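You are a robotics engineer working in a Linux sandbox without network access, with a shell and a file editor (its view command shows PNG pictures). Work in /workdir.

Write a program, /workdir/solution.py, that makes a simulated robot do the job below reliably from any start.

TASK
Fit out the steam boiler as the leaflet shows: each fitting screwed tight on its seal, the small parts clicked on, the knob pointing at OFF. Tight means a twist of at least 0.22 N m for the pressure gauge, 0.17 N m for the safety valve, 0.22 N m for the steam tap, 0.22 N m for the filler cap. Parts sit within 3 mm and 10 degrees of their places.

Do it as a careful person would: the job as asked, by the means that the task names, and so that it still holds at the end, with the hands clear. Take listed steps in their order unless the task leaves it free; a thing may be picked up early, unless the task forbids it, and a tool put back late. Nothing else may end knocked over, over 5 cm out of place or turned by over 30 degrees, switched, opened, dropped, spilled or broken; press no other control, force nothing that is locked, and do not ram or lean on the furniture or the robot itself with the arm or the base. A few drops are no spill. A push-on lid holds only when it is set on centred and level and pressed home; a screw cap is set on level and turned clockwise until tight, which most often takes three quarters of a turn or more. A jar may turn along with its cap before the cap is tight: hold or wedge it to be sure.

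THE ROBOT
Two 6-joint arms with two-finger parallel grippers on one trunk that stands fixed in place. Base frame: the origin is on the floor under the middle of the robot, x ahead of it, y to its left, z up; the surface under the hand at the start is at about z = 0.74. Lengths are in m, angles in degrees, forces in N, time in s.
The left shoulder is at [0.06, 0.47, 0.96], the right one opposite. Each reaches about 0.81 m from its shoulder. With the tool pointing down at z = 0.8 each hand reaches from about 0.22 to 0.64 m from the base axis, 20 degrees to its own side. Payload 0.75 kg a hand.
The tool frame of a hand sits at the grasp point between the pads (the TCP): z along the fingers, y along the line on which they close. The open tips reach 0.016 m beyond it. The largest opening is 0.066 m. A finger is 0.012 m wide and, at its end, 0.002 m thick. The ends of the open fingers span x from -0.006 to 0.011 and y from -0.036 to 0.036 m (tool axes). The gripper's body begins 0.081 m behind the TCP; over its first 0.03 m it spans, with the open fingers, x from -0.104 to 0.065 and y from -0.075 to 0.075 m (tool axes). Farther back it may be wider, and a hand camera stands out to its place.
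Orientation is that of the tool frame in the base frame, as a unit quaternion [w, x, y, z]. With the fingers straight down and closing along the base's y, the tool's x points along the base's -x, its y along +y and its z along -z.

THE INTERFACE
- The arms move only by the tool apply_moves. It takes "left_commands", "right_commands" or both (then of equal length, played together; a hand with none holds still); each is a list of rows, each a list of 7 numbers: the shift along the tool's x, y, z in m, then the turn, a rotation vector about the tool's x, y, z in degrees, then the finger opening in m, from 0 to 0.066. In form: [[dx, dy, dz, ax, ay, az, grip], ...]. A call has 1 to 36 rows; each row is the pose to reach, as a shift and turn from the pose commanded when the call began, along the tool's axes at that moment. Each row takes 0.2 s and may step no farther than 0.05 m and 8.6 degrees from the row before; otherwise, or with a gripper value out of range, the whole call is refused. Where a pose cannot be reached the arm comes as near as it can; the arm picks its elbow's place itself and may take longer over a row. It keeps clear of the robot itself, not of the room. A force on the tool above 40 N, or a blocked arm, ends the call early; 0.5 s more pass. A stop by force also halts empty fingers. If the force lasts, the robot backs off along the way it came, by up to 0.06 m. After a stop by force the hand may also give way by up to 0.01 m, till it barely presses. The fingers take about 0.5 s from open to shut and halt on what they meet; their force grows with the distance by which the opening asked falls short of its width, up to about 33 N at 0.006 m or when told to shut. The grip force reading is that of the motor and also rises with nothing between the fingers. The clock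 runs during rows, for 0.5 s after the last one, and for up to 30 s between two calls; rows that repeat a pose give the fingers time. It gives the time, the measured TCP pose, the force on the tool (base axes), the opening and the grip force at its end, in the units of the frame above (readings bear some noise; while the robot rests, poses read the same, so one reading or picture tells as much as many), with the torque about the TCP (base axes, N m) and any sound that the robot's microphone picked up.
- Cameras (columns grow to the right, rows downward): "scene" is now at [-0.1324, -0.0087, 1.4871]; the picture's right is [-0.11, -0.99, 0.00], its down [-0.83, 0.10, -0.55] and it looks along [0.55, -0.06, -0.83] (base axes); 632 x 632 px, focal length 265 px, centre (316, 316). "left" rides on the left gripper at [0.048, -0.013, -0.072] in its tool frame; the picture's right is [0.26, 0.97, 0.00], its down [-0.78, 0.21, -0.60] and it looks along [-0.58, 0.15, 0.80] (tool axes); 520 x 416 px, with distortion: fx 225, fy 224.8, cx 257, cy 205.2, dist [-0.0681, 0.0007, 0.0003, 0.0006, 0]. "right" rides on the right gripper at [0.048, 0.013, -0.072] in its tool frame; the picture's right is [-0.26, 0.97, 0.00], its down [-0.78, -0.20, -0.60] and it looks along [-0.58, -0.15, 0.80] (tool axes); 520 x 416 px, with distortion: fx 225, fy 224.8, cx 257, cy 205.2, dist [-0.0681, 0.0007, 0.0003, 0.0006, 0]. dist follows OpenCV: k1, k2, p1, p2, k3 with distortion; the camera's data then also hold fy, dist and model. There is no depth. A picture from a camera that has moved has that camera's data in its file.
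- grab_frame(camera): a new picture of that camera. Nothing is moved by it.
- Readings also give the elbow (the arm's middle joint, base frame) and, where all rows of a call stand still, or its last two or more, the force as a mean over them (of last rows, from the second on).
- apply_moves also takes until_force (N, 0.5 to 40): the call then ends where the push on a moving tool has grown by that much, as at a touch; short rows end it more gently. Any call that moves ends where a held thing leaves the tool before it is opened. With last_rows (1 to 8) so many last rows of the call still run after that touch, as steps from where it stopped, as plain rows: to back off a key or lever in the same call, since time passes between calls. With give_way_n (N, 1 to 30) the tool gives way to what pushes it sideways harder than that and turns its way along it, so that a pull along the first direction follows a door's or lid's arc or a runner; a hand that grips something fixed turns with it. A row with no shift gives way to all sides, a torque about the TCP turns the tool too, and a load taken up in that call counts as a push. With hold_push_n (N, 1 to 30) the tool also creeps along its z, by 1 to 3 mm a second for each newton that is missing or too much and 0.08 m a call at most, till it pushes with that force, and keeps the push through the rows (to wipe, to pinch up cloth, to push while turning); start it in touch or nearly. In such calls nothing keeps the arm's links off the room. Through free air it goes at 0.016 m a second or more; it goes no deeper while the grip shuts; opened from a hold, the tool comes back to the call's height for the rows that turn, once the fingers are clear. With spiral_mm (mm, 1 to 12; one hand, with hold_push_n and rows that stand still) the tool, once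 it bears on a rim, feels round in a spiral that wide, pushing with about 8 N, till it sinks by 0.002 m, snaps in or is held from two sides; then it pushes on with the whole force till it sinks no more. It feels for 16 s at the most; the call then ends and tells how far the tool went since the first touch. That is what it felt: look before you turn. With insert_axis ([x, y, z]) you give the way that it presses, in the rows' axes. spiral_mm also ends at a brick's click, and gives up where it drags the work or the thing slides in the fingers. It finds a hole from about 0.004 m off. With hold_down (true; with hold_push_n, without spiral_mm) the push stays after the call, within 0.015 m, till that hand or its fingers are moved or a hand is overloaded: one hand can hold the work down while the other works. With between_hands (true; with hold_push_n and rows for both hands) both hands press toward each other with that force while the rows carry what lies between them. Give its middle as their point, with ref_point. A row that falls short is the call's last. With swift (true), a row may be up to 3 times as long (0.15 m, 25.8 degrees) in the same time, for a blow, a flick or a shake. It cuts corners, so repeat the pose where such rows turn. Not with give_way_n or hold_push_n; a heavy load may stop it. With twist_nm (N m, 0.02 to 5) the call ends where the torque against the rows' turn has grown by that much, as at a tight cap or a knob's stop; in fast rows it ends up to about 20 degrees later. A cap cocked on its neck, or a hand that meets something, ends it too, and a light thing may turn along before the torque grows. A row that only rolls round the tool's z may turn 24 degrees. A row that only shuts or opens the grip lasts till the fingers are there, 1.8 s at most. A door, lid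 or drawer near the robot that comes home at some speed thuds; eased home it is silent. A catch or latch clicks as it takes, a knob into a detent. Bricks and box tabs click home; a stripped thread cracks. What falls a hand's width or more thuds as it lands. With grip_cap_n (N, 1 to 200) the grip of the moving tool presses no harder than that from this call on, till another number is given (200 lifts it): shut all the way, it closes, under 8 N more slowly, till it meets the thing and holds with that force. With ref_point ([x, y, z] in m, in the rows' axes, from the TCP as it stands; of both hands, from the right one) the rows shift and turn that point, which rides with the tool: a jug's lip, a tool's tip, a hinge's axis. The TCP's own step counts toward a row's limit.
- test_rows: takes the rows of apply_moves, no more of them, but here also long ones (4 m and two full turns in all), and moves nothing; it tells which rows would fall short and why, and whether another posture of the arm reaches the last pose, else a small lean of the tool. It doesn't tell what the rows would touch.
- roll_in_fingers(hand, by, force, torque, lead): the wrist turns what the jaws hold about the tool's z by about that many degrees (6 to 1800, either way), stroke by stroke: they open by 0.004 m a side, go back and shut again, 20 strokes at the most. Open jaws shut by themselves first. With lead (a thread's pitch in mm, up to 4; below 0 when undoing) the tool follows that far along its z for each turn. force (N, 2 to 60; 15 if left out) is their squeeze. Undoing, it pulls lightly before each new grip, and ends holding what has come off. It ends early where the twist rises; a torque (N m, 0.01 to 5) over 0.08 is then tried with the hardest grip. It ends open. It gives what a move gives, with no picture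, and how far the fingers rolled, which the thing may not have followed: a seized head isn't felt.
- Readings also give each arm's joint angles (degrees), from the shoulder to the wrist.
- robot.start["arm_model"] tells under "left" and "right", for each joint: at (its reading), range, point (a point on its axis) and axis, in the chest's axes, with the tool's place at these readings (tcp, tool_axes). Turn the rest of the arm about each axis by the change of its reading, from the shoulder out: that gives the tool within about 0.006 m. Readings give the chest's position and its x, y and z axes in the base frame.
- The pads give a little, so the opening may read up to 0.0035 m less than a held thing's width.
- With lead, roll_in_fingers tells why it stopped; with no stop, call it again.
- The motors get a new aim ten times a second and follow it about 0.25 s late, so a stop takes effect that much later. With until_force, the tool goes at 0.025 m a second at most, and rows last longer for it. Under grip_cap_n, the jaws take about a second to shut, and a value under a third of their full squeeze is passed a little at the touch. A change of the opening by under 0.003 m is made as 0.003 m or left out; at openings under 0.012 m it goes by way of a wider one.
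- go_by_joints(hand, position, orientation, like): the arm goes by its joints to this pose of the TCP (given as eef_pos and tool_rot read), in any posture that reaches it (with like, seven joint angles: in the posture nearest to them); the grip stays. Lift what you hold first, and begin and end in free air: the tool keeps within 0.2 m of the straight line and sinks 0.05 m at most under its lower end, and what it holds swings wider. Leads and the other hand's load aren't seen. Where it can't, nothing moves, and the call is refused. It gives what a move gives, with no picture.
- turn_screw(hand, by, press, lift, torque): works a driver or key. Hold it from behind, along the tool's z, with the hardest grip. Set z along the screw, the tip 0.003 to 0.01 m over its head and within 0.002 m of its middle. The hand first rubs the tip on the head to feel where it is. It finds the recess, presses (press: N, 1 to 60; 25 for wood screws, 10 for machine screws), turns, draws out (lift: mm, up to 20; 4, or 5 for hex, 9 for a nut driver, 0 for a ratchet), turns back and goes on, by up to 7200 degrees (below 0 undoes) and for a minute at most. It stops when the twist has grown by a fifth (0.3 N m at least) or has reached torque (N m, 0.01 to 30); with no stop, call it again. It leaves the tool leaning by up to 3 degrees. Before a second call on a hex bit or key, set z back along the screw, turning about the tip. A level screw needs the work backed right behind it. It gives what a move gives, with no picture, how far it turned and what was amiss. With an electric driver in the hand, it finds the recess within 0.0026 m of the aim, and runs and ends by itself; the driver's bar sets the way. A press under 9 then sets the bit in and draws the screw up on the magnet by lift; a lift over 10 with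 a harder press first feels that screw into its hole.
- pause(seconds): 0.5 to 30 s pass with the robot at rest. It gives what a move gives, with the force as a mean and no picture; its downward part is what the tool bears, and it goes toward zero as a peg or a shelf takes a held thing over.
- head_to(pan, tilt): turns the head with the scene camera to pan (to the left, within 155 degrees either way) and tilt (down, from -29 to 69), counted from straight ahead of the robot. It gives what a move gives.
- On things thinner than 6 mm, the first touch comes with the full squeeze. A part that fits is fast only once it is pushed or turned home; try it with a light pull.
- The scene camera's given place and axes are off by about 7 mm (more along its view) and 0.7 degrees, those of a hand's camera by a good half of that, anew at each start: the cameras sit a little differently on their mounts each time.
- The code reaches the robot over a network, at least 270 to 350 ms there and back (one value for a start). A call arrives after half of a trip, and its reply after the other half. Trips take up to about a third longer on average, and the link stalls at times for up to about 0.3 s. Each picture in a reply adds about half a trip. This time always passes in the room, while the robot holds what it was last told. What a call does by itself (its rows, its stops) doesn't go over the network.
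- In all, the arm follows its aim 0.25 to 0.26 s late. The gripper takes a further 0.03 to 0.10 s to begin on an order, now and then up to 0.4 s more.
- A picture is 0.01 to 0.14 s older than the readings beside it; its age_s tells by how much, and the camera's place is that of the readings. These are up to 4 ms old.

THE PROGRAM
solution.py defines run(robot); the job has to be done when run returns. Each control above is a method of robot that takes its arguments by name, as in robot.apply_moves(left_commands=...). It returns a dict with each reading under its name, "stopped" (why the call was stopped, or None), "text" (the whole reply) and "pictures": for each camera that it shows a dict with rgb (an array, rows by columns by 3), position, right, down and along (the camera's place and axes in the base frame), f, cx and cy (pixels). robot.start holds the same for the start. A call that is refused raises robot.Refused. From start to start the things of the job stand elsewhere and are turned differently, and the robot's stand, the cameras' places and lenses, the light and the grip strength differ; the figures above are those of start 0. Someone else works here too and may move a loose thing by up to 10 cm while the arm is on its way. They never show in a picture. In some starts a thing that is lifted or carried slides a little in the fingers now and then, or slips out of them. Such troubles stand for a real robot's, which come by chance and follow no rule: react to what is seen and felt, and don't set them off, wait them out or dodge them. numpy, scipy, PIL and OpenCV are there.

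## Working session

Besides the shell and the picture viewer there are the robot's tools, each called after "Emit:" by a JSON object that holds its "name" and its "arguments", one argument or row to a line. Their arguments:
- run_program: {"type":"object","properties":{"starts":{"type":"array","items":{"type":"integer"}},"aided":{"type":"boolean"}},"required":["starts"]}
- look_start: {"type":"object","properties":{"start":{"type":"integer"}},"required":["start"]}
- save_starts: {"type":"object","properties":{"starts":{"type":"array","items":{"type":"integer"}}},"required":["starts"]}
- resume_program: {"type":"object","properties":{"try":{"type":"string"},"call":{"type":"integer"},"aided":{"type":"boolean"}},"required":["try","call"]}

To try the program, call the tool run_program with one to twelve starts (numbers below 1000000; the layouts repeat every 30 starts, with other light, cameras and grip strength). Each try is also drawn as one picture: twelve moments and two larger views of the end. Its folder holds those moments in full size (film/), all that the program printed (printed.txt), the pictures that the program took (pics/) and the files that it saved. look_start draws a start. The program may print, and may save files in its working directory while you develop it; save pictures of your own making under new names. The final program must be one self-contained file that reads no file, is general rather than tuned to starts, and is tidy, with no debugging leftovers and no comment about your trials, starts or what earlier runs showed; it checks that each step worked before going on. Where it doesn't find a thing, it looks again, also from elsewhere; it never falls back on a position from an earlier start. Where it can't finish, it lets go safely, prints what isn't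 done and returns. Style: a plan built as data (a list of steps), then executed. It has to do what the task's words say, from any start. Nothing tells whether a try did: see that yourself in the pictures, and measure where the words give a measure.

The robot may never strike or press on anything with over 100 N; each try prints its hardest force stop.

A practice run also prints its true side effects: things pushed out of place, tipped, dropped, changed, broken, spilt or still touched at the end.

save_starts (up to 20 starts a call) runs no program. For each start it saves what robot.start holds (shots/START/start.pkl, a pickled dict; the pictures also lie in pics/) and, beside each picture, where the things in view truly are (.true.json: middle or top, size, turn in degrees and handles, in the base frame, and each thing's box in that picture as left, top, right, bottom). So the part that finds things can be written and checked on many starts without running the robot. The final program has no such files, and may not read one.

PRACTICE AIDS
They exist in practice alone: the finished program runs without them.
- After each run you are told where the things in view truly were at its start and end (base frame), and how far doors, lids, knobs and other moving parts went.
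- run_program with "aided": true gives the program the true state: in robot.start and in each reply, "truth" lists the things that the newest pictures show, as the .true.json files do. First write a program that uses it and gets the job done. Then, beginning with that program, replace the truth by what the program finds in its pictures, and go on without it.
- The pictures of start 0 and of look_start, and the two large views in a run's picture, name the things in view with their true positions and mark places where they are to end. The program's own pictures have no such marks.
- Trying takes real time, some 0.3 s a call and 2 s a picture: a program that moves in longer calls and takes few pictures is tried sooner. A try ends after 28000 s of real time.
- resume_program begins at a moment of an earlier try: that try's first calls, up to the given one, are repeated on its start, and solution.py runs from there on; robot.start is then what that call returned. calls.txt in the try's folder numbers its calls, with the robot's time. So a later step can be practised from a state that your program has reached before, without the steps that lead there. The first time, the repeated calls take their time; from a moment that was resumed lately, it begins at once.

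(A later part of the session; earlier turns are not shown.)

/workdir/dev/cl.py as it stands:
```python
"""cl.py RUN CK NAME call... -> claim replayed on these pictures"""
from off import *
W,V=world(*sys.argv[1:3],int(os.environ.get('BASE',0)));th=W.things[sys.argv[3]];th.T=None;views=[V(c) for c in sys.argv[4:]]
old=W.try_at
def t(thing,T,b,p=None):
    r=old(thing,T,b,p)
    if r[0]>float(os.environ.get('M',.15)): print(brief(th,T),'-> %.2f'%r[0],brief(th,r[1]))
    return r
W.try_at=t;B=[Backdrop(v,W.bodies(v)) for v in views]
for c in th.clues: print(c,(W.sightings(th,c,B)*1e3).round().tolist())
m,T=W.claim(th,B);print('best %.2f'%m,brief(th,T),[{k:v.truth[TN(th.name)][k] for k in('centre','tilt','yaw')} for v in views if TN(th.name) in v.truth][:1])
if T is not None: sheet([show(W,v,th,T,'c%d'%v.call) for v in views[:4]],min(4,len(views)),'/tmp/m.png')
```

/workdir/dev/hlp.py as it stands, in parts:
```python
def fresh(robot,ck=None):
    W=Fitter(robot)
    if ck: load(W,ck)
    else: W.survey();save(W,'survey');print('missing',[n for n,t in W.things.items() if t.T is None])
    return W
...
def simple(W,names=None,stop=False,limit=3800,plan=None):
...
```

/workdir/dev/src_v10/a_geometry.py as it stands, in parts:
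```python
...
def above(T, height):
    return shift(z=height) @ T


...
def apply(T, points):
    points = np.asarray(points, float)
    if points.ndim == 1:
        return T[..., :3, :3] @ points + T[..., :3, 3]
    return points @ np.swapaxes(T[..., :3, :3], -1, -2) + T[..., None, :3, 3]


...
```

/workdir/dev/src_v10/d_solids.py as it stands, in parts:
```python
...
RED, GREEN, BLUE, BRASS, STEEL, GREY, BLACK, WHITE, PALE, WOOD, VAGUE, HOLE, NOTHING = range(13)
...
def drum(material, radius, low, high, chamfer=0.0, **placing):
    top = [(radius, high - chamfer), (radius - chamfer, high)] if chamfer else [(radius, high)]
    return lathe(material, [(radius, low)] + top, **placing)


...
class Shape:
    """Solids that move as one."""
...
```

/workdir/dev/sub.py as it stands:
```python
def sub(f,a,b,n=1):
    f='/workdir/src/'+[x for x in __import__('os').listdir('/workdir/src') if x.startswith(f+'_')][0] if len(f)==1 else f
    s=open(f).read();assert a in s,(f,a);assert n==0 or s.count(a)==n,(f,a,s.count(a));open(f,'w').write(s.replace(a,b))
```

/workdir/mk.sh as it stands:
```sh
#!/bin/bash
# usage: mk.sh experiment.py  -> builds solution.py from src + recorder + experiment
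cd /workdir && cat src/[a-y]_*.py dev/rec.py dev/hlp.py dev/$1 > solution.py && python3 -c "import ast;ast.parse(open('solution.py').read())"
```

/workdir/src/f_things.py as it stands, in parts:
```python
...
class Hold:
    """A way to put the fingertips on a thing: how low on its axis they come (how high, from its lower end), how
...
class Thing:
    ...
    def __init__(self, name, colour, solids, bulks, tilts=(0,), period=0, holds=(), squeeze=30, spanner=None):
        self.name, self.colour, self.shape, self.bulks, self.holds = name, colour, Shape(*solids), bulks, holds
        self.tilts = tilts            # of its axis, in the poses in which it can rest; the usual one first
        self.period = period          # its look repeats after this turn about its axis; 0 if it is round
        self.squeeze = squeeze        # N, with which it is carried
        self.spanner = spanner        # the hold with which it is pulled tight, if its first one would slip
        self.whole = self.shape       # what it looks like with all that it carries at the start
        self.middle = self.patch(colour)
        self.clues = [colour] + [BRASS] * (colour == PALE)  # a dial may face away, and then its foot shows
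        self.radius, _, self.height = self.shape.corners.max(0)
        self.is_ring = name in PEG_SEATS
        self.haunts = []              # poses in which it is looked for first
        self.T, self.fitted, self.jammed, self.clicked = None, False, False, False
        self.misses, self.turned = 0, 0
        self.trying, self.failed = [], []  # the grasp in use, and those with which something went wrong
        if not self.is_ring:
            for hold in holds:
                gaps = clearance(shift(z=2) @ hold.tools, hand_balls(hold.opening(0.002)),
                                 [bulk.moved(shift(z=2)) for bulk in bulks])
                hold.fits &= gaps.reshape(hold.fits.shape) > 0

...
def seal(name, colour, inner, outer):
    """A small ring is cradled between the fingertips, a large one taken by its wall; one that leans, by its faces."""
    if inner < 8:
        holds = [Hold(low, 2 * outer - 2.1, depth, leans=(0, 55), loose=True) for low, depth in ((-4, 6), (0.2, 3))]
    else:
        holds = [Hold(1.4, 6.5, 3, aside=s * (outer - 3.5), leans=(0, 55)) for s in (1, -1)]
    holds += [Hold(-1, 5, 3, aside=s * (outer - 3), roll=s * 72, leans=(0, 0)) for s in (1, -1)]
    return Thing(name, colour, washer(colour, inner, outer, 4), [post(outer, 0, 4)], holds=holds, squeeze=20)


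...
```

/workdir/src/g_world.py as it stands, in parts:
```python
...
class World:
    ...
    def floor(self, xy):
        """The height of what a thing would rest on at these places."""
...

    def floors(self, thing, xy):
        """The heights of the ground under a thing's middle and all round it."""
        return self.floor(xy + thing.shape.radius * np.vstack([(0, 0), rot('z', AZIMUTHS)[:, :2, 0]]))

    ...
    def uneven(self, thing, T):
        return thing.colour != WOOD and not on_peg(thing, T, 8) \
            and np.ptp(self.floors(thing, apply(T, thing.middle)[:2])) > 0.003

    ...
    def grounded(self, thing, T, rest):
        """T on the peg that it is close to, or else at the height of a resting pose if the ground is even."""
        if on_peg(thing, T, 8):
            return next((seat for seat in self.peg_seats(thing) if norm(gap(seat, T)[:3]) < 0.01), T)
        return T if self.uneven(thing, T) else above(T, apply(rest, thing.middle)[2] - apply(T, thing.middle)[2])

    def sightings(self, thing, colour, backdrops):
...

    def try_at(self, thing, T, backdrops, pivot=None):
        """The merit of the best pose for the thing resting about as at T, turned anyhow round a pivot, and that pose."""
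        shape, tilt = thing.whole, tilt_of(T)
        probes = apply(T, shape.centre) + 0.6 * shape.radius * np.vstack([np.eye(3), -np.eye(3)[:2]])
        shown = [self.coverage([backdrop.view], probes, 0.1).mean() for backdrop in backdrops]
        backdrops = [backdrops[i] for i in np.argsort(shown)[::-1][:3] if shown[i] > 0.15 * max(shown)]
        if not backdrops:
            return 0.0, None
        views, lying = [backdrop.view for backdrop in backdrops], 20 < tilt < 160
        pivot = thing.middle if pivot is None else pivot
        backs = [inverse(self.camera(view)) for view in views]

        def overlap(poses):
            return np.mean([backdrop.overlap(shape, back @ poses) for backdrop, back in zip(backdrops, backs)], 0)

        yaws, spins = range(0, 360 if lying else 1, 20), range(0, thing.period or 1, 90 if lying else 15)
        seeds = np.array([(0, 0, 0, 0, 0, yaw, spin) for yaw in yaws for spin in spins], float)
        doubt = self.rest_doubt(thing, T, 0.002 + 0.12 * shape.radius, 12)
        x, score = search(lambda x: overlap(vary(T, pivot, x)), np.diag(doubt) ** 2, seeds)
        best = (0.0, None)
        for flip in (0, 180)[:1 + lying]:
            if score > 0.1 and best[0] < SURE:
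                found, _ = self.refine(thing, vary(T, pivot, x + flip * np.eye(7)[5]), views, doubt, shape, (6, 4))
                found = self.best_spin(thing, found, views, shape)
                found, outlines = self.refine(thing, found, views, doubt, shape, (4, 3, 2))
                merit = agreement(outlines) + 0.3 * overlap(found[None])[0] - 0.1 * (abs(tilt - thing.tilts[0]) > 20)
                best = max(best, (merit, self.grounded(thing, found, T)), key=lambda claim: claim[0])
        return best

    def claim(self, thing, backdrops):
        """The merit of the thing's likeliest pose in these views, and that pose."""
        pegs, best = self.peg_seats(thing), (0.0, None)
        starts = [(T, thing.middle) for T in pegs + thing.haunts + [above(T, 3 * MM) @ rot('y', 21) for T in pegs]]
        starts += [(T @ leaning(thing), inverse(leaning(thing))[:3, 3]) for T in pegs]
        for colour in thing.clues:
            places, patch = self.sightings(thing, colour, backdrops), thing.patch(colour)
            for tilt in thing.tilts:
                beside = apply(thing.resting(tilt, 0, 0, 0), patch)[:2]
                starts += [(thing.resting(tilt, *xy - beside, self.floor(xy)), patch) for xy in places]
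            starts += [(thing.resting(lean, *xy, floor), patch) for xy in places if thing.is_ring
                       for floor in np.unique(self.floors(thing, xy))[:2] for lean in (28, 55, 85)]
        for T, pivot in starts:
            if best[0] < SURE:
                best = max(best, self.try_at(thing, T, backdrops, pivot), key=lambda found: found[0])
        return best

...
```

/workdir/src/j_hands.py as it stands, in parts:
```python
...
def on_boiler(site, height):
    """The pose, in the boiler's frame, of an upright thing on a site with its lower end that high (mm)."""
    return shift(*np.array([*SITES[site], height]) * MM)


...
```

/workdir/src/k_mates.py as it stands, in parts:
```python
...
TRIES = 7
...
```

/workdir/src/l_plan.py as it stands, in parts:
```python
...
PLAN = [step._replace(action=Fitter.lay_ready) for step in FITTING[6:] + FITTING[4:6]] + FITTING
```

View /tmp/m.png

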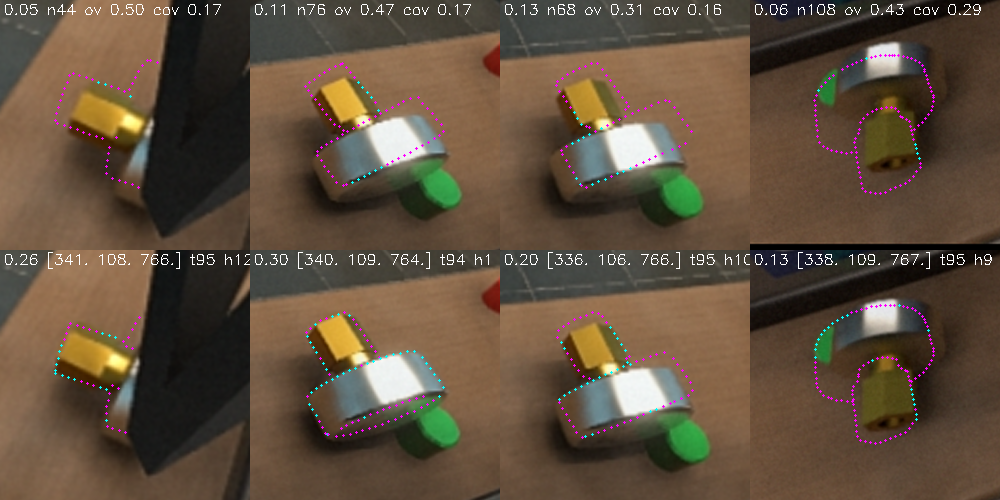

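```bash
cd /workdir/dev && cat > ed3.py <<'EOF'
from sub import sub
sub('f','''        self.clues = [colour] + [BRASS] * (colour == PALE)  # a dial may face away, and then its foot shows
''','''        self.clues = {colour: None}   # colours that give it away, each with the part to look for if not the whole
        if colour == PALE:            # a dial may face away, and then its foot shows
            self.clues[BRASS] = Shape(*(solid for solid in solids if solid.material == BRASS))
''')
sub('f','Hold(-1, 5, 3, aside=s * (outer - 3)','Hold(0.5, 5, 1.5, aside=s * (outer - 3)')
sub('g','''    def floors(self, thing, xy):
        """The heights of the ground under a thing's middle and all round it."""
        return self.floor(xy + thing.shape.radius * np.vstack''','''    def floors(self, xy, radius):
        """The heights of the ground at a place and all round it."""
        return self.floor(xy + radius * np.vstack''')
sub('g','self.floors(thing, apply(T, thing.middle)[:2])','self.floors(apply(T, thing.middle)[:2], thing.shape.radius)')
sub('g','''        """T on the peg that it is close to, or else at the height of a resting pose if the ground is even."""''','''        """T on the peg that it is close to, at the height of a resting pose if the ground is even, or else over it."""''')
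sub('g','''        return T if self.uneven(thing, T) else above(T, apply(rest, thing.middle)[2] - apply(T, thing.middle)[2])
''','''        if self.uneven(thing, T):
            foot = min(apply(T, thing.shape.corners), key=lambda corner: corner[2])
            return above(T, max(0, self.floors(foot[:2], 0.006).min() - foot[2]))
        return above(T, apply(rest, thing.middle)[2] - apply(T, thing.middle)[2])
''')
sub('g','def try_at(self, thing, T, backdrops, pivot=None):','def try_at(self, thing, T, backdrops, pivot=None, part=None):')
sub('g','''            return np.mean([backdrop.overlap(shape, back @ poses) for backdrop, back in zip(backdrops, backs)], 0)''','''            return np.mean([backdrop.overlap(part or shape, back @ poses) for backdrop, back in zip(backdrops, backs)], 0)''')
sub('g','''        for colour in thing.clues:''','''        for colour, part in thing.clues.items():''')
sub('g','self.floor(xy)), patch) for xy in places]','self.floor(xy)), patch, part) for xy in places]')
sub('g','np.unique(self.floors(thing, xy))','np.unique(self.floors(xy, thing.radius))')
sub('g','''        for T, pivot in starts:''','''        for T, *how in starts:''')
sub('g','self.try_at(thing, T, backdrops, pivot), key','self.try_at(thing, T, backdrops, *how), key')
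EOF
python3 ed3.py; sed -i 's/def t(thing,T,b,p=None):/def t(thing,T,b,*p):/; s/old(thing,T,b,p)/old(thing,T,b,*p)/' cl.py; M=.25 python3 cl.py 083_start69 safety_valve 'pressure gauge' 881 883 885;M=.25 python3 cl.py 083_start69 safety_valve 'pressure gauge' 881 883 885 888
```

```text
8 [[355.0, 100.0]]
3 [[323.0, 120.0]]
[333. 120. 765.] t90 h0 -> 0.35 [343. 105. 765.] t91 h-1
best 0.35 [343. 105. 765.] t91 h-1 [{'centre': [0.34, 0.104, 0.765], 'tilt': 91, 'yaw': 88.0}]
8 [[519.0, -28.0], [575.0, -44.0], [355.0, 100.0], [827.0, -104.0]]
3 [[327.0, 116.0]]
[575. -44. 863.] t0 h0 -> 0.29 [585. -41. 865.] t17 h176
[552. -44. 865.] t90 h0 -> 0.25 [602. -46. 865.] t88 h166
[337. 116. 765.] t90 h0 -> 0.31 [342. 105. 765.] t91 h-1
best 0.31 [342. 105. 765.] t91 h-1 [{'centre': [0.34, 0.104, 0.765], 'tilt': 91, 'yaw': 88.0}]
```

View /tmp/m.png

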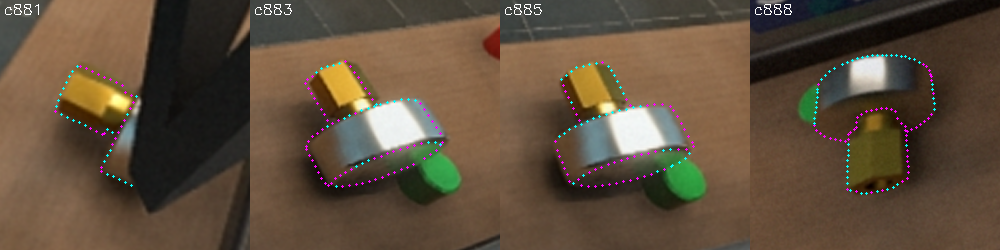

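```bash
cd /workdir/dev && python3 - <<'EOF'
from sub import sub
sub('f','drum(BRASS, 8.5, 22, 27.5)','drum(BRASS, 6.5, 22, 27.5)')
sub('f','''        self.period = period ''','''        self.habit = 0.1              # how much better a fit has to be to make an unusual tilt believed
        self.period = period ''')
sub('g','- 0.1 * (abs(tilt - thing.tilts[0]) > 20)','- thing.habit * (abs(tilt - thing.tilts[0]) > 20)')
sub('k','''        thing.haunts = [self.boiler @ on_boiler(step.site, height) for height in heights]''','''        thing.haunts, thing.habit = [self.boiler @ on_boiler(step.site, height) for height in heights], 0.03''')
EOF
cat > e29.py <<'EOF'
def main(robot):
    global TRIES;TRIES=4
    simple(fresh(robot),plan=PLAN[:10])
EOF
cd .. && ./mk.sh e29.py
```

```text
(no output)
```

Emit:
{"name": "run_program", "arguments": {
  "starts": [60,61,62,64,67,70,71,72,74,76,78,84],
  "aided": true
}}

```text
start 60: the program ran to its end; ended at 444 s after 187 calls; force stops 2, the hardest at 40 N; side effects: none; picture: runs/086_start60/film.png
truly, at the start (base frame, m): blue seal middle [0.454, 0.379, 0.764], turned -118.0 degrees; red seal middle [0.421, 0.317, 0.764], turned -118.0 degrees; green seal middle [0.52, 0.344, 0.764], turned -118.0 degrees; black seal middle [0.488, 0.282, 0.764], turned -118.0 degrees; strainer middle [0.291, 0.23, 0.759], turned 105.0 degrees; pressure gauge middle [0.568, -0.437, 0.762], turned 49.0 degrees; safety valve middle [0.642, -0.298, 0.753], turned 118.0 degrees; steam tap middle [0.306, -0.402, 0.751], turned 27.0 degrees; filler cap middle [0.57, -0.311, 0.773], turned 96.0 degrees; red handwheel middle [0.374, -0.261, 0.748], turned -95.0 degrees; green lamp lens middle [0.317, -0.007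, 0.748], turned -40.0 degrees; heat knob middle [0.69, -0.182, 0.75], turned -176.0 degrees; blue outlet stopper middle [0.388, -0.466, 0.75], turned -123.0 degrees; stopper stand middle [0.305, -0.205, 0.75], turned -90.0 degrees; seal board middle [0.473, 0.329, 0.754], turned -118.0 degrees; fitting board middle [0.5, -0.305, 0.75], turned -90.0 degrees
truly, at the end (base frame, m): blue seal middle [0.454, 0.379, 0.764], turned -118.0 degrees; red seal middle [0.421, 0.317, 0.764], turned -118.0 degrees; green seal middle [0.52, 0.344, 0.764], turned -118.0 degrees; black seal middle [0.488, 0.282, 0.764], turned -118.0 degrees; strainer middle [0.291, 0.23, 0.759], turned 105.0 degrees; pressure gauge middle [0.568, -0.437, 0.762], turned 49.0 degrees; safety valve middle [0.664, 0.034, 0.753], turned -50.0 degrees; steam tap middle [0.306, -0.402, 0.751], turned 27.0 degrees; filler cap middle [0.57, -0.311, 0.773], turned 96.0 degrees; red handwheel middle [0.374, -0.261, 0.748], turned -95.0 degrees; green lamp lens middle [0.317, -0.007, 0.748], turned -40.0 degrees; heat knob middle [0.69, -0.182, 0.75], turned -176.0 degrees; blue outlet stopper middle [0.388, -0.466, 0.75], turned -123.0 degrees; seal board middle [0.473, 0.329, 0.754], turned -118.0 degrees; stopper stand middle [0.305, -0.205, 0.75], turned -90.0 degrees; fitting board middle [0.5, -0.305, 0.75], turned -90.0 degrees
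END t444 cpu 91 c187 ready red lens FAILED

start 61: the program ran to its end; ended at 449 s after 186 calls; force stops 0; side effects: none; picture: runs/086_start61/film.png
truly, at the start (base frame, m): black seal middle [0.584, 0.378, 0.764], turned -89.0 degrees; strainer middle [0.413, 0.493, 0.759], turned 38.0 degrees; pressure gauge middle [0.33, -0.059, 0.762], turned 100.0 degrees; safety valve middle [0.553, -0.322, 0.762], turned -156.0 degrees; filler cap middle [0.459, -0.173, 0.763], turned 165.0 degrees; red handwheel middle [0.369, 0.024, 0.748], turned -173.0 degrees; red lamp lens middle [0.399, 0.274, 0.748], turned -76.0 degrees; green lamp lens middle [0.341, 0.134, 0.748], turned -123.0 degrees; heat knob middle [0.592, -0.402, 0.75], turned -164.0 degrees; blue outlet stopper middle [0.361, -0.346, 0.75], turned -136.0 degrees; stopper stand middle [0.355, -0.155, 0.75], turned -90.0 degrees
truly, at the end (base frame, m): blue seal middle [0.507, 0.446, 0.764], turned -89.0 degrees; red seal middle [0.509, 0.376, 0.764], turned -89.0 degrees; green seal middle [0.582, 0.448, 0.764], turned -89.0 degrees; black seal middle [0.584, 0.378, 0.764], turned -89.0 degrees; strainer middle [0.413, 0.493, 0.759], turned 38.0 degrees; pressure gauge middle [0.33, -0.059, 0.762], turned 100.0 degrees; safety valve middle [0.455, -0.296, 0.753], turned 94.0 degrees; steam tap middle [0.443, -0.388, 0.756], turned 145.0 degrees; filler cap middle [0.459, -0.173, 0.763], turned 165.0 degrees; red handwheel middle [0.369, 0.024, 0.748], turned -173.0 degrees; green lamp lens middle [0.341, 0.134, 0.748], turned -123.0 degrees; heat knob middle [0.592, -0.402, 0.75], turned -164.0 degrees; blue outlet stopper middle [0.361, -0.346, 0.75], turned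 -136.0 degrees; stopper stand middle [0.355, -0.155, 0.75], turned -90.0 degrees; seal board middle [0.548, 0.412, 0.754], turned -89.0 degrees
END t448 cpu 76 c186 ready steam tap +0

start 62: the program ran to its end; ended at 410 s after 161 calls; force stops 0; side effects: none; picture: runs/086_start62/film.png
truly, at the start (base frame, m): red seal middle [0.566, 0.25, 0.764], turned -68.0 degrees; black seal middle [0.636, 0.278, 0.764], turned -68.0 degrees; strainer middle [0.333, 0.272, 0.759], turned -127.0 degrees; pressure gauge middle [0.337, -0.143, 0.762], turned 113.0 degrees; safety valve middle [0.58, -0.449, 0.763], turned -31.0 degrees; steam tap middle [0.666, -0.078, 0.751], turned -86.0 degrees; filler cap middle [0.606, -0.383, 0.773], turned -116.0 degrees; red handwheel middle [0.528, -0.553, 0.748], turned -112.0 degrees; red lamp lens middle [0.327, 0.062, 0.748], turned -59.0 degrees; green lamp lens middle [0.562, 0.145, 0.748], turned 55.0 degrees; heat knob middle [0.336, -0.434, 0.75], turned 135.0 degrees; blue outlet stopper middle [0.421, -0.275, 0.75], turned 83.0 degrees; stopper stand middle [0.355, -0.255, 0.75], turned -90.0 degrees; fitting board middle [0.577, -0.393, 0.75], turned -90.0 degrees; seal board middle [0.59, 0.298, 0.754], turned -68.0 degrees
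truly, at the end (base frame, m): blue seal middle [0.54, 0.315, 0.764], turned -68.0 degrees; red seal middle [0.566, 0.25, 0.764], turned -68.0 degrees; black seal middle [0.636, 0.278, 0.764], turned -68.0 degrees; strainer middle [0.333, 0.272, 0.759], turned -127.0 degrees; pressure gauge middle [0.337, -0.143, 0.762], turned 113.0 degrees; safety valve middle [0.331, -0.002, 0.752], turned 125.0 degrees; steam tap middle [0.666, -0.078, 0.751], turned -86.0 degrees; filler cap middle [0.606, -0.383, 0.773], turned -116.0 degrees; red handwheel middle [0.525, -0.559, 0.748], turned -111.0 degrees; red lamp lens middle [0.327, 0.062, 0.748], turned -59.0 degrees; green lamp lens middle [0.562, 0.145, 0.748], turned 55.0 degrees; heat knob middle [0.336, -0.434, 0.75], turned 135.0 degrees; blue outlet stopper middle [0.421, -0.275, 0.75], turned 83.0 degrees; stopper stand middle [0.355, -0.255, 0.75], turned -90.0 degrees; fitting board middle [0.577, -0.393, 0.75], turned -90.0 degrees; seal board middle [0.59, 0.298, 0.754], turned -68.0 degrees
END t410 cpu 97 c161 ready safety valve +0; ready steam tap FAILED

start 64: the program ran to its end; ended at 1016 s after 407 calls; force stops 1, the hardest at 40 N; side effects: none; picture: runs/086_start64/film.png
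truly, at the start (base frame, m): blue seal middle [0.508, 0.372, 0.764], turned -58.0 degrees; red seal middle [0.545, 0.313, 0.764], turned -58.0 degrees; green seal middle [0.571, 0.413, 0.764], turned -58.0 degrees; black seal middle [0.609, 0.353, 0.764], turned -58.0 degrees; strainer middle [0.352, 0.346, 0.759], turned 160.0 degrees; safety valve middle [0.307, -0.347, 0.753], turned 113.0 degrees; steam tap middle [0.301, -0.278, 0.751], turned -166.0 degrees; filler cap middle [0.648, -0.114, 0.763], turned 159.0 degrees; red handwheel middle [0.414, -0.27, 0.748], turned 94.0 degrees; green lamp lens middle [0.324, 0.14, 0.748], turned -124.0 degrees; heat knob middle [0.337, -0.037, 0.75], turned -26.0 degrees; blue outlet stopper middle [0.516, -0.12, 0.75], turned -1.0 degrees; stopper stand middle [0.355, -0.155, 0.75], turned -90.0 degrees; seal board middle [0.56, 0.364, 0.754], turned -58.0 degrees
truly, at the end (base frame, m): blue seal middle [0.508, 0.372, 0.764], turned -58.0 degrees; red seal middle [0.545, 0.313, 0.764], turned -58.0 degrees; green seal middle [0.571, 0.413, 0.764], turned -58.0 degrees; black seal middle [0.609, 0.353, 0.764], turned -58.0 degrees; strainer middle [0.352, 0.346, 0.759], turned 160.0 degrees; pressure gauge middle [0.692, 0.11, 0.762], turned 136.0 degrees; safety valve middle [0.424, 0.279, 0.752], turned -176.0 degrees; steam tap middle [0.301, -0.278, 0.751], turned -166.0 degrees; filler cap middle [0.648, -0.114, 0.763], turned 159.0 degrees; red handwheel middle [0.414, -0.27, 0.748], turned 94.0 degrees; red lamp lens middle [0.393, 0.424, 0.748], turned -34.0 degrees; green lamp lens middle [0.324, 0.14, 0.748], turned -124.0 degrees; heat knob middle [0.337, -0.037, 0.75], turned -26.0 degrees; blue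 outlet stopper middle [0.533, -0.116, 0.75], turned 0.0 degrees; seal board middle [0.56, 0.364, 0.754], turned -58.0 degrees; stopper stand middle [0.355, -0.155, 0.75], turned -90.0 degrees
END t1016 cpu 238 c407 ready pressure gauge FAILED; ready red lens +0; ready blue stopper +1

start 67: the program ran to its end; ended at 7 s after 5 calls; force stops 0; side effects: none; picture: runs/086_start67/film.png
truly, at the start (base frame, m): blue seal middle [0.441, 0.448, 0.764], turned -54.0 degrees; red seal middle [0.482, 0.391, 0.764], turned -54.0 degrees; green seal middle [0.502, 0.492, 0.764], turned -54.0 degrees; black seal middle [0.543, 0.435, 0.764], turned -54.0 degrees; strainer middle [0.309, 0.444, 0.759], turned -17.0 degrees; pressure gauge middle [0.49, -0.227, 0.772], turned 36.0 degrees; safety valve middle [0.326, 0.063, 0.753], turned -97.0 degrees; steam tap middle [0.277, -0.228, 0.751], turned 92.0 degrees; filler cap middle [0.64, -0.113, 0.763], turned -146.0 degrees; red handwheel middle [0.394, -0.296, 0.748], turned -108.0 degrees; green lamp lens middle [0.572, 0.279, 0.748], turned -122.0 degrees; heat knob middle [0.275, -0.036, 0.75], turned -177.0 degrees; blue outlet stopper middle [0.47, -0.334, 0.75], turned -109.0 degrees; stopper stand middle [0.305, -0.105, 0.75], turned -90.0 degrees; fitting board middle [0.484, -0.169, 0.75], turned -90.0 degrees; seal board middle [0.494, 0.443, 0.754], turned -54.0 degrees
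truly, at the end (base frame, m): blue seal middle [0.441, 0.448, 0.764], turned -54.0 degrees; red seal middle [0.482, 0.391, 0.764], turned -54.0 degrees; green seal middle [0.502, 0.492, 0.764], turned -54.0 degrees; black seal middle [0.543, 0.435, 0.764], turned -54.0 degrees; strainer middle [0.309, 0.444, 0.759], turned -17.0 degrees; pressure gauge middle [0.49, -0.227, 0.772], turned 36.0 degrees; safety valve middle [0.326, 0.063, 0.753], turned -97.0 degrees; steam tap middle [0.277, -0.228, 0.751], turned 92.0 degrees; filler cap middle [0.64, -0.113, 0.763], turned -146.0 degrees; red handwheel middle [0.394, -0.296, 0.748], turned -108.0 degrees; green lamp lens middle [0.572, 0.279, 0.748], turned -122.0 degrees; heat knob middle [0.275, -0.036, 0.75], turned -177.0 degrees; blue outlet stopper middle [0.47, -0.334, 0.75], turned -109.0 degrees; seal board middle [0.494, 0.443, 0.754], turned -54.0 degrees; fitting board middle [0.484, -0.169, 0.75], turned -90.0 degrees; stopper stand middle [0.305, -0.105, 0.75], turned -90.0 degrees
Traceback (most recent call last):
  File "solution.py", line 2435, in run
    try: main(Rec(robot))
         ~~~~^^^^^^^^^^^^
  File "solution.py", line 2539, in main
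    simple(fresh(robot),plan=PLAN[:10])
           ~~~~~^^^^^^^
  File "solution.py", line 2513, in fresh
    else: W.survey();save(W,'survey');print('missing',[n for n,t in W.things.items() if t.T is None])
          ~~~~~~~~^^
  File "solution.py", line 1530, in survey
    raise Trouble('the boiler is not in sight')
<run_path>.Trouble: the boiler is not in sight

start 70: the program ran to its end; ended at 467 s after 186 calls; force stops 0; side effects: none; picture: runs/086_start70/film.png
truly, at the start (base frame, m): red seal middle [0.502, 0.353, 0.764], turned -61.0 degrees; green seal middle [0.534, 0.45, 0.764], turned -61.0 degrees; black seal middle [0.568, 0.389, 0.764], turned -61.0 degrees; strainer middle [0.369, 0.337, 0.759], turned -24.0 degrees; pressure gauge middle [0.592, 0.012, 0.762], turned -103.0 degrees; safety valve middle [0.572, -0.233, 0.752], turned 31.0 degrees; steam tap middle [0.469, -0.135, 0.751], turned -77.0 degrees; filler cap middle [0.573, -0.137, 0.763], turned 34.0 degrees; red handwheel middle [0.374, -0.155, 0.748], turned 66.0 degrees; green lamp lens middle [0.27, 0.321, 0.748], turned -57.0 degrees; heat knob middle [0.311, -0.331, 0.75], turned -123.0 degrees; blue outlet stopper middle [0.301, -0.256, 0.75], turned -141.0 degrees; stopper stand middle [0.305, -0.155, 0.75], turned -90.0 degrees; seal board middle [0.52, 0.403, 0.754], turned -61.0 degrees; fitting board middle [0.476, -0.292, 0.75], turned -78.0 degrees; leaflet middle [0.754, 0.072, 0.873], turned -87.0 degrees
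truly, at the end (base frame, m): green seal middle [0.534, 0.45, 0.764], turned -61.0 degrees; black seal middle [0.568, 0.389, 0.764], turned -61.0 degrees; strainer middle [0.369, 0.337, 0.759], turned -24.0 degrees; pressure gauge middle [0.436, -0.468, 0.762], turned -129.0 degrees; safety valve middle [0.336, -0.44, 0.753], turned -177.0 degrees; steam tap middle [0.469, -0.135, 0.751], turned -77.0 degrees; filler cap middle [0.573, -0.137, 0.763], turned 34.0 degrees; red handwheel middle [0.374, -0.155, 0.748], turned 66.0 degrees; green lamp lens middle [0.27, 0.321, 0.748], turned -57.0 degrees; heat knob middle [0.311, -0.331, 0.75], turned -123.0 degrees; blue outlet stopper middle [0.301, -0.256, 0.75], turned -141.0 degrees; seal board middle [0.52, 0.403, 0.754], turned -61.0 degrees; fitting board middle [0.476, -0.292, 0.75], turned -78.0 degrees; stopper stand middle [0.305, -0.155, 0.75], turned -90.0 degrees
END t467 cpu 94 c186 ready pressure gauge +0

start 71: the program ran to its end; ended at 323 s after 136 calls; force stops 0; side effects: none; picture: runs/086_start71/film.png
truly, at the start (base frame, m): blue seal middle [0.332, 0.28, 0.764], turned -68.0 degrees; red seal middle [0.358, 0.215, 0.764], turned -68.0 degrees; green seal middle [0.401, 0.308, 0.764], turned -68.0 degrees; black seal middle [0.428, 0.243, 0.764], turned -68.0 degrees; strainer middle [0.606, 0.095, 0.759], turned -137.0 degrees; pressure gauge middle [0.291, -0.201, 0.762], turned 163.0 degrees; safety valve middle [0.649, -0.309, 0.752], turned 117.0 degrees; steam tap middle [0.602, -0.109, 0.751], turned 167.0 degrees; filler cap middle [0.499, -0.331, 0.773], turned -127.0 degrees; red handwheel middle [0.298, -0.054, 0.748], turned -152.0 degrees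; red lamp lens middle [0.329, 0.086, 0.748], turned -65.0 degrees; green lamp lens middle [0.287, 0.066, 0.748], turned 62.0 degrees; heat knob middle [0.331, -0.369, 0.75], turned -18.0 degrees; blue outlet stopper middle [0.318, -0.441, 0.75], turned -138.0 degrees; stopper stand middle [0.305, -0.305, 0.75], turned -90.0 degrees; seal board middle [0.382, 0.262, 0.754], turned -68.0 degrees
truly, at the end (base frame, m): blue seal middle [0.332, 0.28, 0.764], turned -68.0 degrees; red seal middle [0.358, 0.215, 0.764], turned -68.0 degrees; green seal middle [0.401, 0.308, 0.764], turned -68.0 degrees; black seal middle [0.428, 0.243, 0.764], turned -68.0 degrees; strainer middle [0.606, 0.095, 0.759], turned -137.0 degrees; pressure gauge middle [0.291, -0.201, 0.762], turned 163.0 degrees; safety valve middle [0.394, -0.297, 0.753], turned 1.0 degrees; steam tap middle [0.619, -0.293, 0.751], turned 139.0 degrees; filler cap middle [0.499, -0.331, 0.773], turned -127.0 degrees; red handwheel middle [0.298, -0.054, 0.748], turned -152.0 degrees; red lamp lens middle [0.329, 0.086, 0.748], turned -65.0 degrees; green lamp lens middle [0.287, 0.066, 0.748], turned 62.0 degrees; heat knob middle [0.331, -0.369, 0.75], turned -18.0 degrees; blue outlet stopper middle [0.318, -0.441, 0.75], turned -138.0 degrees; stopper stand middle [0.305, -0.305, 0.75], turned -90.0 degrees; fitting board middle [0.488, -0.421, 0.75], turned -67.0 degrees
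END t323 cpu 63 c136 ready steam tap +0

start 72: the program ran to its end; ended at 369 s after 111 calls; force stops 0; side effects: none; picture: runs/086_start72/film.png
truly, at the start (base frame, m): blue seal middle [0.474, 0.241, 0.764], turned -56.0 degrees; red seal middle [0.513, 0.183, 0.764], turned -56.0 degrees; green seal middle [0.536, 0.283, 0.764], turned -56.0 degrees; black seal middle [0.575, 0.225, 0.764], turned -56.0 degrees; pressure gauge middle [0.517, -0.556, 0.762], turned 164.0 degrees; safety valve middle [0.292, -0.462, 0.753], turned 103.0 degrees; steam tap middle [0.6, -0.208, 0.751], turned 18.0 degrees; filler cap middle [0.543, -0.359, 0.773], turned 73.0 degrees; red handwheel middle [0.595, -0.281, 0.748], turned 69.0 degrees; red lamp lens middle [0.298, -0.049, 0.748], turned 77.0 degrees; green lamp lens middle [0.361, 0.182, 0.748], turned 171.0 degrees; heat knob middle [0.631, -0.444, 0.75], turned 156.0 degrees; blue outlet stopper middle [0.277, -0.167, 0.75], turned -116.0 degrees; stopper stand middle [0.305, -0.305, 0.75], turned -90.0 degrees; fitting board middle [0.5, -0.405, 0.75], turned -90.0 degrees; seal board middle [0.527, 0.234, 0.754], turned -56.0 degrees
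truly, at the end (base frame, m): blue seal middle [0.474, 0.241, 0.764], turned -56.0 degrees; red seal middle [0.513, 0.183, 0.764], turned -56.0 degrees; green seal middle [0.536, 0.283, 0.764], turned -56.0 degrees; black seal middle [0.575, 0.225, 0.764], turned -56.0 degrees; strainer middle [0.581, -0.01, 0.759], turned -166.0 degrees; pressure gauge middle [0.517, -0.556, 0.762], turned 164.0 degrees; safety valve middle [0.34, -0.378, 0.753], turned 161.0 degrees; steam tap middle [0.6, -0.208, 0.751], turned 18.0 degrees; filler cap middle [0.543, -0.359, 0.773], turned 73.0 degrees; red handwheel middle [0.595, -0.281, 0.748], turned 69.0 degrees; red lamp lens middle [0.298, -0.049, 0.748], turned 77.0 degrees; green lamp lens middle [0.361, 0.182, 0.748], turned 171.0 degrees; heat knob middle [0.631, -0.444, 0.75], turned 156.0 degrees; blue outlet stopper middle [0.277, -0.167, 0.75], turned -116.0 degrees; stopper stand middle [0.305, -0.305, 0.75], turned -90.0 degrees; fitting board middle [0.5, -0.405, 0.75], turned -90.0 degrees
END t368 cpu 122 c111 ready strainer FAILED

start 74: the program ran to its end; ended at 808 s after 356 calls; force stops 0; side effects: none; picture: runs/086_start74/film.png
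truly, at the start (base frame, m): blue seal middle [0.483, 0.463, 0.764], turned -63.0 degrees; red seal middle [0.515, 0.4, 0.764], turned -63.0 degrees; green seal middle [0.55, 0.497, 0.764], turned -63.0 degrees; black seal middle [0.582, 0.434, 0.764], turned -63.0 degrees; strainer middle [0.305, 0.284, 0.759], turned 25.0 degrees; pressure gauge middle [0.594, -0.116, 0.772], turned -124.0 degrees; safety valve middle [0.4, -0.085, 0.752], turned -14.0 degrees; steam tap middle [0.44, -0.318, 0.751], turned -168.0 degrees; filler cap middle [0.6, 0.007, 0.763], turned 81.0 degrees; red handwheel middle [0.315, -0.243, 0.748], turned 25.0 degrees; red lamp lens middle [0.449, 0.318, 0.748], turned 90.0 degrees; heat knob middle [0.285, -0.033, 0.75], turned 53.0 degrees; blue outlet stopper middle [0.377, -0.059, 0.75], turned -77.0 degrees; stopper stand middle [0.305, -0.105, 0.75], turned -90.0 degrees; fitting board middle [0.526, -0.185, 0.75], turned -86.0 degrees; seal board middle [0.535, 0.45, 0.754], turned -63.0 degrees
truly, at the end (base frame, m): blue seal middle [0.483, 0.463, 0.764], turned -63.0 degrees; red seal middle [0.515, 0.4, 0.764], turned -63.0 degrees; green seal middle [0.55, 0.497, 0.764], turned -63.0 degrees; black seal middle [0.582, 0.434, 0.764], turned -63.0 degrees; strainer middle [0.305, 0.284, 0.759], turned 25.0 degrees; pressure gauge middle [0.594, -0.116, 0.772], turned -124.0 degrees; safety valve middle [0.37, 0.387, 0.752], turned 176.0 degrees; steam tap middle [0.44, -0.318, 0.751], turned -168.0 degrees; filler cap middle [0.453, -0.433, 0.763], turned 86.0 degrees; red handwheel middle [0.315, -0.243, 0.748], turned 25.0 degrees; red lamp lens middle [0.449, 0.318, 0.748], turned 90.0 degrees; green lamp lens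 middle [0.395, 0.3, 0.748], turned 128.0 degrees; heat knob middle [0.285, -0.033, 0.75], turned 53.0 degrees; blue outlet stopper middle [0.368, -0.377, 0.75], turned 1.0 degrees; seal board middle [0.535, 0.45, 0.754], turned -63.0 degrees; stopper stand middle [0.305, -0.105, 0.75], turned -90.0 degrees
END t808 cpu 119 c356 ready green lens +0; ready blue stopper +0; ready filler cap +0

start 76: the program ran to its end; ended at 588 s after 247 calls; force stops 0; side effects: none; picture: runs/086_start76/film.png
truly, at the start (base frame, m): blue seal middle [0.472, 0.359, 0.764], turned -99.0 degrees; red seal middle [0.461, 0.289, 0.764], turned -99.0 degrees; green seal middle [0.546, 0.347, 0.764], turned -99.0 degrees; black seal middle [0.535, 0.278, 0.764], turned -99.0 degrees; strainer middle [0.361, 0.238, 0.759], turned 127.0 degrees; pressure gauge middle [0.437, -0.251, 0.762], turned -163.0 degrees; safety valve middle [0.313, -0.238, 0.753], turned 29.0 degrees; filler cap middle [0.649, -0.16, 0.773], turned 72.0 degrees; red handwheel middle [0.329, 0.016, 0.748], turned 164.0 degrees; red lamp lens middle [0.361, 0.524, 0.748], turned -179.0 degrees; green lamp lens middle [0.663, 0.428, 0.748], turned -5.0 degrees; heat knob middle [0.348, -0.323, 0.75], turned -92.0 degrees; blue outlet stopper middle [0.374, 0.117, 0.75], turned 136.0 degrees; stopper stand middle [0.355, -0.155, 0.75], turned -90.0 degrees; fitting board middle [0.594, -0.232, 0.75], turned -91.0 degrees; seal board middle [0.506, 0.318, 0.754], turned -99.0 degrees
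truly, at the end (base frame, m): black seal middle [0.535, 0.278, 0.764], turned -99.0 degrees; strainer middle [0.361, 0.238, 0.759], turned 127.0 degrees; pressure gauge middle [0.437, -0.251, 0.762], turned -163.0 degrees; safety valve middle [0.549, -0.388, 0.753], turned 153.0 degrees; filler cap middle [0.437, -0.373, 0.763], turned 135.0 degrees; red handwheel middle [0.329, 0.016, 0.748], turned 164.0 degrees; heat knob middle [0.348, -0.323, 0.75], turned -92.0 degrees; blue outlet stopper middle [0.374, 0.117, 0.75], turned 136.0 degrees; seal board middle [0.506, 0.318, 0.754], turned -99.0 degrees; stopper stand middle [0.355, -0.155, 0.75], turned -90.0 degrees
END t588 cpu 104 c247 ready steam tap FAILED

start 78: the program ran to its end; ended at 614 s after 205 calls; force stops 0; side effects: none; picture: runs/086_start78/film.png
truly, at the start (base frame, m): blue seal middle [0.505, 0.262, 0.764], turned -88.0 degrees; red seal middle [0.508, 0.192, 0.764], turned -88.0 degrees; green seal middle [0.58, 0.265, 0.764], turned -88.0 degrees; black seal middle [0.583, 0.195, 0.764], turned -88.0 degrees; strainer middle [0.569, 0.416, 0.759], turned 15.0 degrees; pressure gauge middle [0.646, -0.15, 0.762], turned 100.0 degrees; safety valve middle [0.677, -0.371, 0.753], turned 173.0 degrees; steam tap middle [0.38, -0.545, 0.751], turned -77.0 degrees; filler cap middle [0.618, -0.483, 0.768], turned -130.0 degrees; red handwheel middle [0.35, -0.213, 0.748], turned -151.0 degrees; red lamp lens middle [0.349, 0.289, 0.748], turned -160.0 degrees; green lamp lens middle [0.591, 0.09, 0.748], turned 150.0 degrees; heat knob middle [0.34, -0.402, 0.75], turned 17.0 degrees; blue outlet stopper middle [0.552, -0.564, 0.75], turned 7.0 degrees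; seal board middle [0.547, 0.229, 0.754], turned -88.0 degrees; stopper stand middle [0.355, -0.305, 0.75], turned -90.0 degrees
truly, at the end (base frame, m): blue seal middle [0.505, 0.262, 0.764], turned -88.0 degrees; red seal middle [0.508, 0.192, 0.764], turned -88.0 degrees; green seal middle [0.58, 0.265, 0.764], turned -88.0 degrees; black seal middle [0.583, 0.195, 0.764], turned -88.0 degrees; strainer middle [0.569, 0.416, 0.759], turned 15.0 degrees; pressure gauge middle [0.699, -0.173, 0.762], turned 133.0 degrees; safety valve middle [0.385, -0.357, 0.752], turned 38.0 degrees; steam tap middle [0.38, -0.545, 0.751], turned -77.0 degrees; filler cap middle [0.618, -0.483, 0.768], turned -130.0 degrees; red handwheel middle [0.35, -0.213, 0.748], turned -151.0 degrees; red lamp lens middle [0.349, 0.289, 0.748], turned -160.0 degrees; green lamp lens middle [0.591, 0.09, 0.748], turned 150.0 degrees; heat knob middle [0.34, -0.402, 0.75], turned 17.0 degrees; blue outlet stopper middle [0.552, -0.564, 0.75], turned 7.0 degrees; stopper stand middle [0.355, -0.305, 0.75], turned -90.0 degrees; fitting board middle [0.532, -0.389, 0.75], turned -81.0 degrees
END t614 cpu 167 c205 ready pressure gauge FAILED

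start 84: the program ran to its end; ended at 775 s after 347 calls; force stops 1, the hardest at 40 N; side effects: none; picture: runs/086_start84/film.png
truly, at the start (base frame, m): blue seal middle [0.496, 0.432, 0.764], turned -93.0 degrees; red seal middle [0.492, 0.362, 0.764], turned -93.0 degrees; green seal middle [0.571, 0.427, 0.764], turned -93.0 degrees; black seal middle [0.567, 0.357, 0.764], turned -93.0 degrees; strainer middle [0.353, 0.262, 0.759], turned -157.0 degrees; pressure gauge middle [0.607, -0.066, 0.762], turned 93.0 degrees; safety valve middle [0.436, -0.13, 0.761], turned 93.0 degrees; steam tap middle [0.609, 0.08, 0.751], turned 142.0 degrees; filler cap middle [0.587, -0.277, 0.763], turned -72.0 degrees; red handwheel middle [0.273, 0.012, 0.748], turned 14.0 degrees; red lamp lens middle [0.283, 0.333, 0.748], turned 48.0 degrees; green lamp lens middle [0.361, 0.314, 0.748], turned 51.0 degrees; heat knob middle [0.517, -0.372, 0.75], turned -112.0 degrees; blue outlet stopper middle [0.286, -0.293, 0.75], turned 72.0 degrees; stopper stand middle [0.305, -0.155, 0.75], turned -90.0 degrees; fitting board middle [0.452, -0.23, 0.75], turned -87.0 degrees
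truly, at the end (base frame, m): blue seal middle [0.496, 0.432, 0.764], turned -93.0 degrees; red seal middle [0.492, 0.362, 0.764], turned -93.0 degrees; green seal middle [0.571, 0.427, 0.764], turned -93.0 degrees; black seal middle [0.567, 0.357, 0.764], turned -93.0 degrees; strainer middle [0.353, 0.262, 0.759], turned -157.0 degrees; pressure gauge middle [0.416, -0.391, 0.762], turned -58.0 degrees; safety valve middle [0.361, 0.41, 0.753], turned -122.0 degrees; steam tap middle [0.378, 0.536, 0.751], turned 178.0 degrees; filler cap middle [0.587, -0.277, 0.763], turned -72.0 degrees; red handwheel middle [0.273, 0.012, 0.748], turned 14.0 degrees; red lamp lens middle [0.283, 0.333, 0.748], turned 48.0 degrees; green lamp lens middle [0.361, 0.314, 0.748], turned 51.0 degrees; heat knob middle [0.517, -0.372, 0.75], turned -112.0 degrees; blue outlet stopper middle [0.286, -0.293, 0.75], turned 72.0 degrees; fitting board middle [0.452, -0.23, 0.75], turned -87.0 degrees; seal board middle [0.534, 0.394, 0.754], turned -93.0 degrees
END t775 cpu 108 c347 ready steam tap +1; ready pressure gauge +0
```

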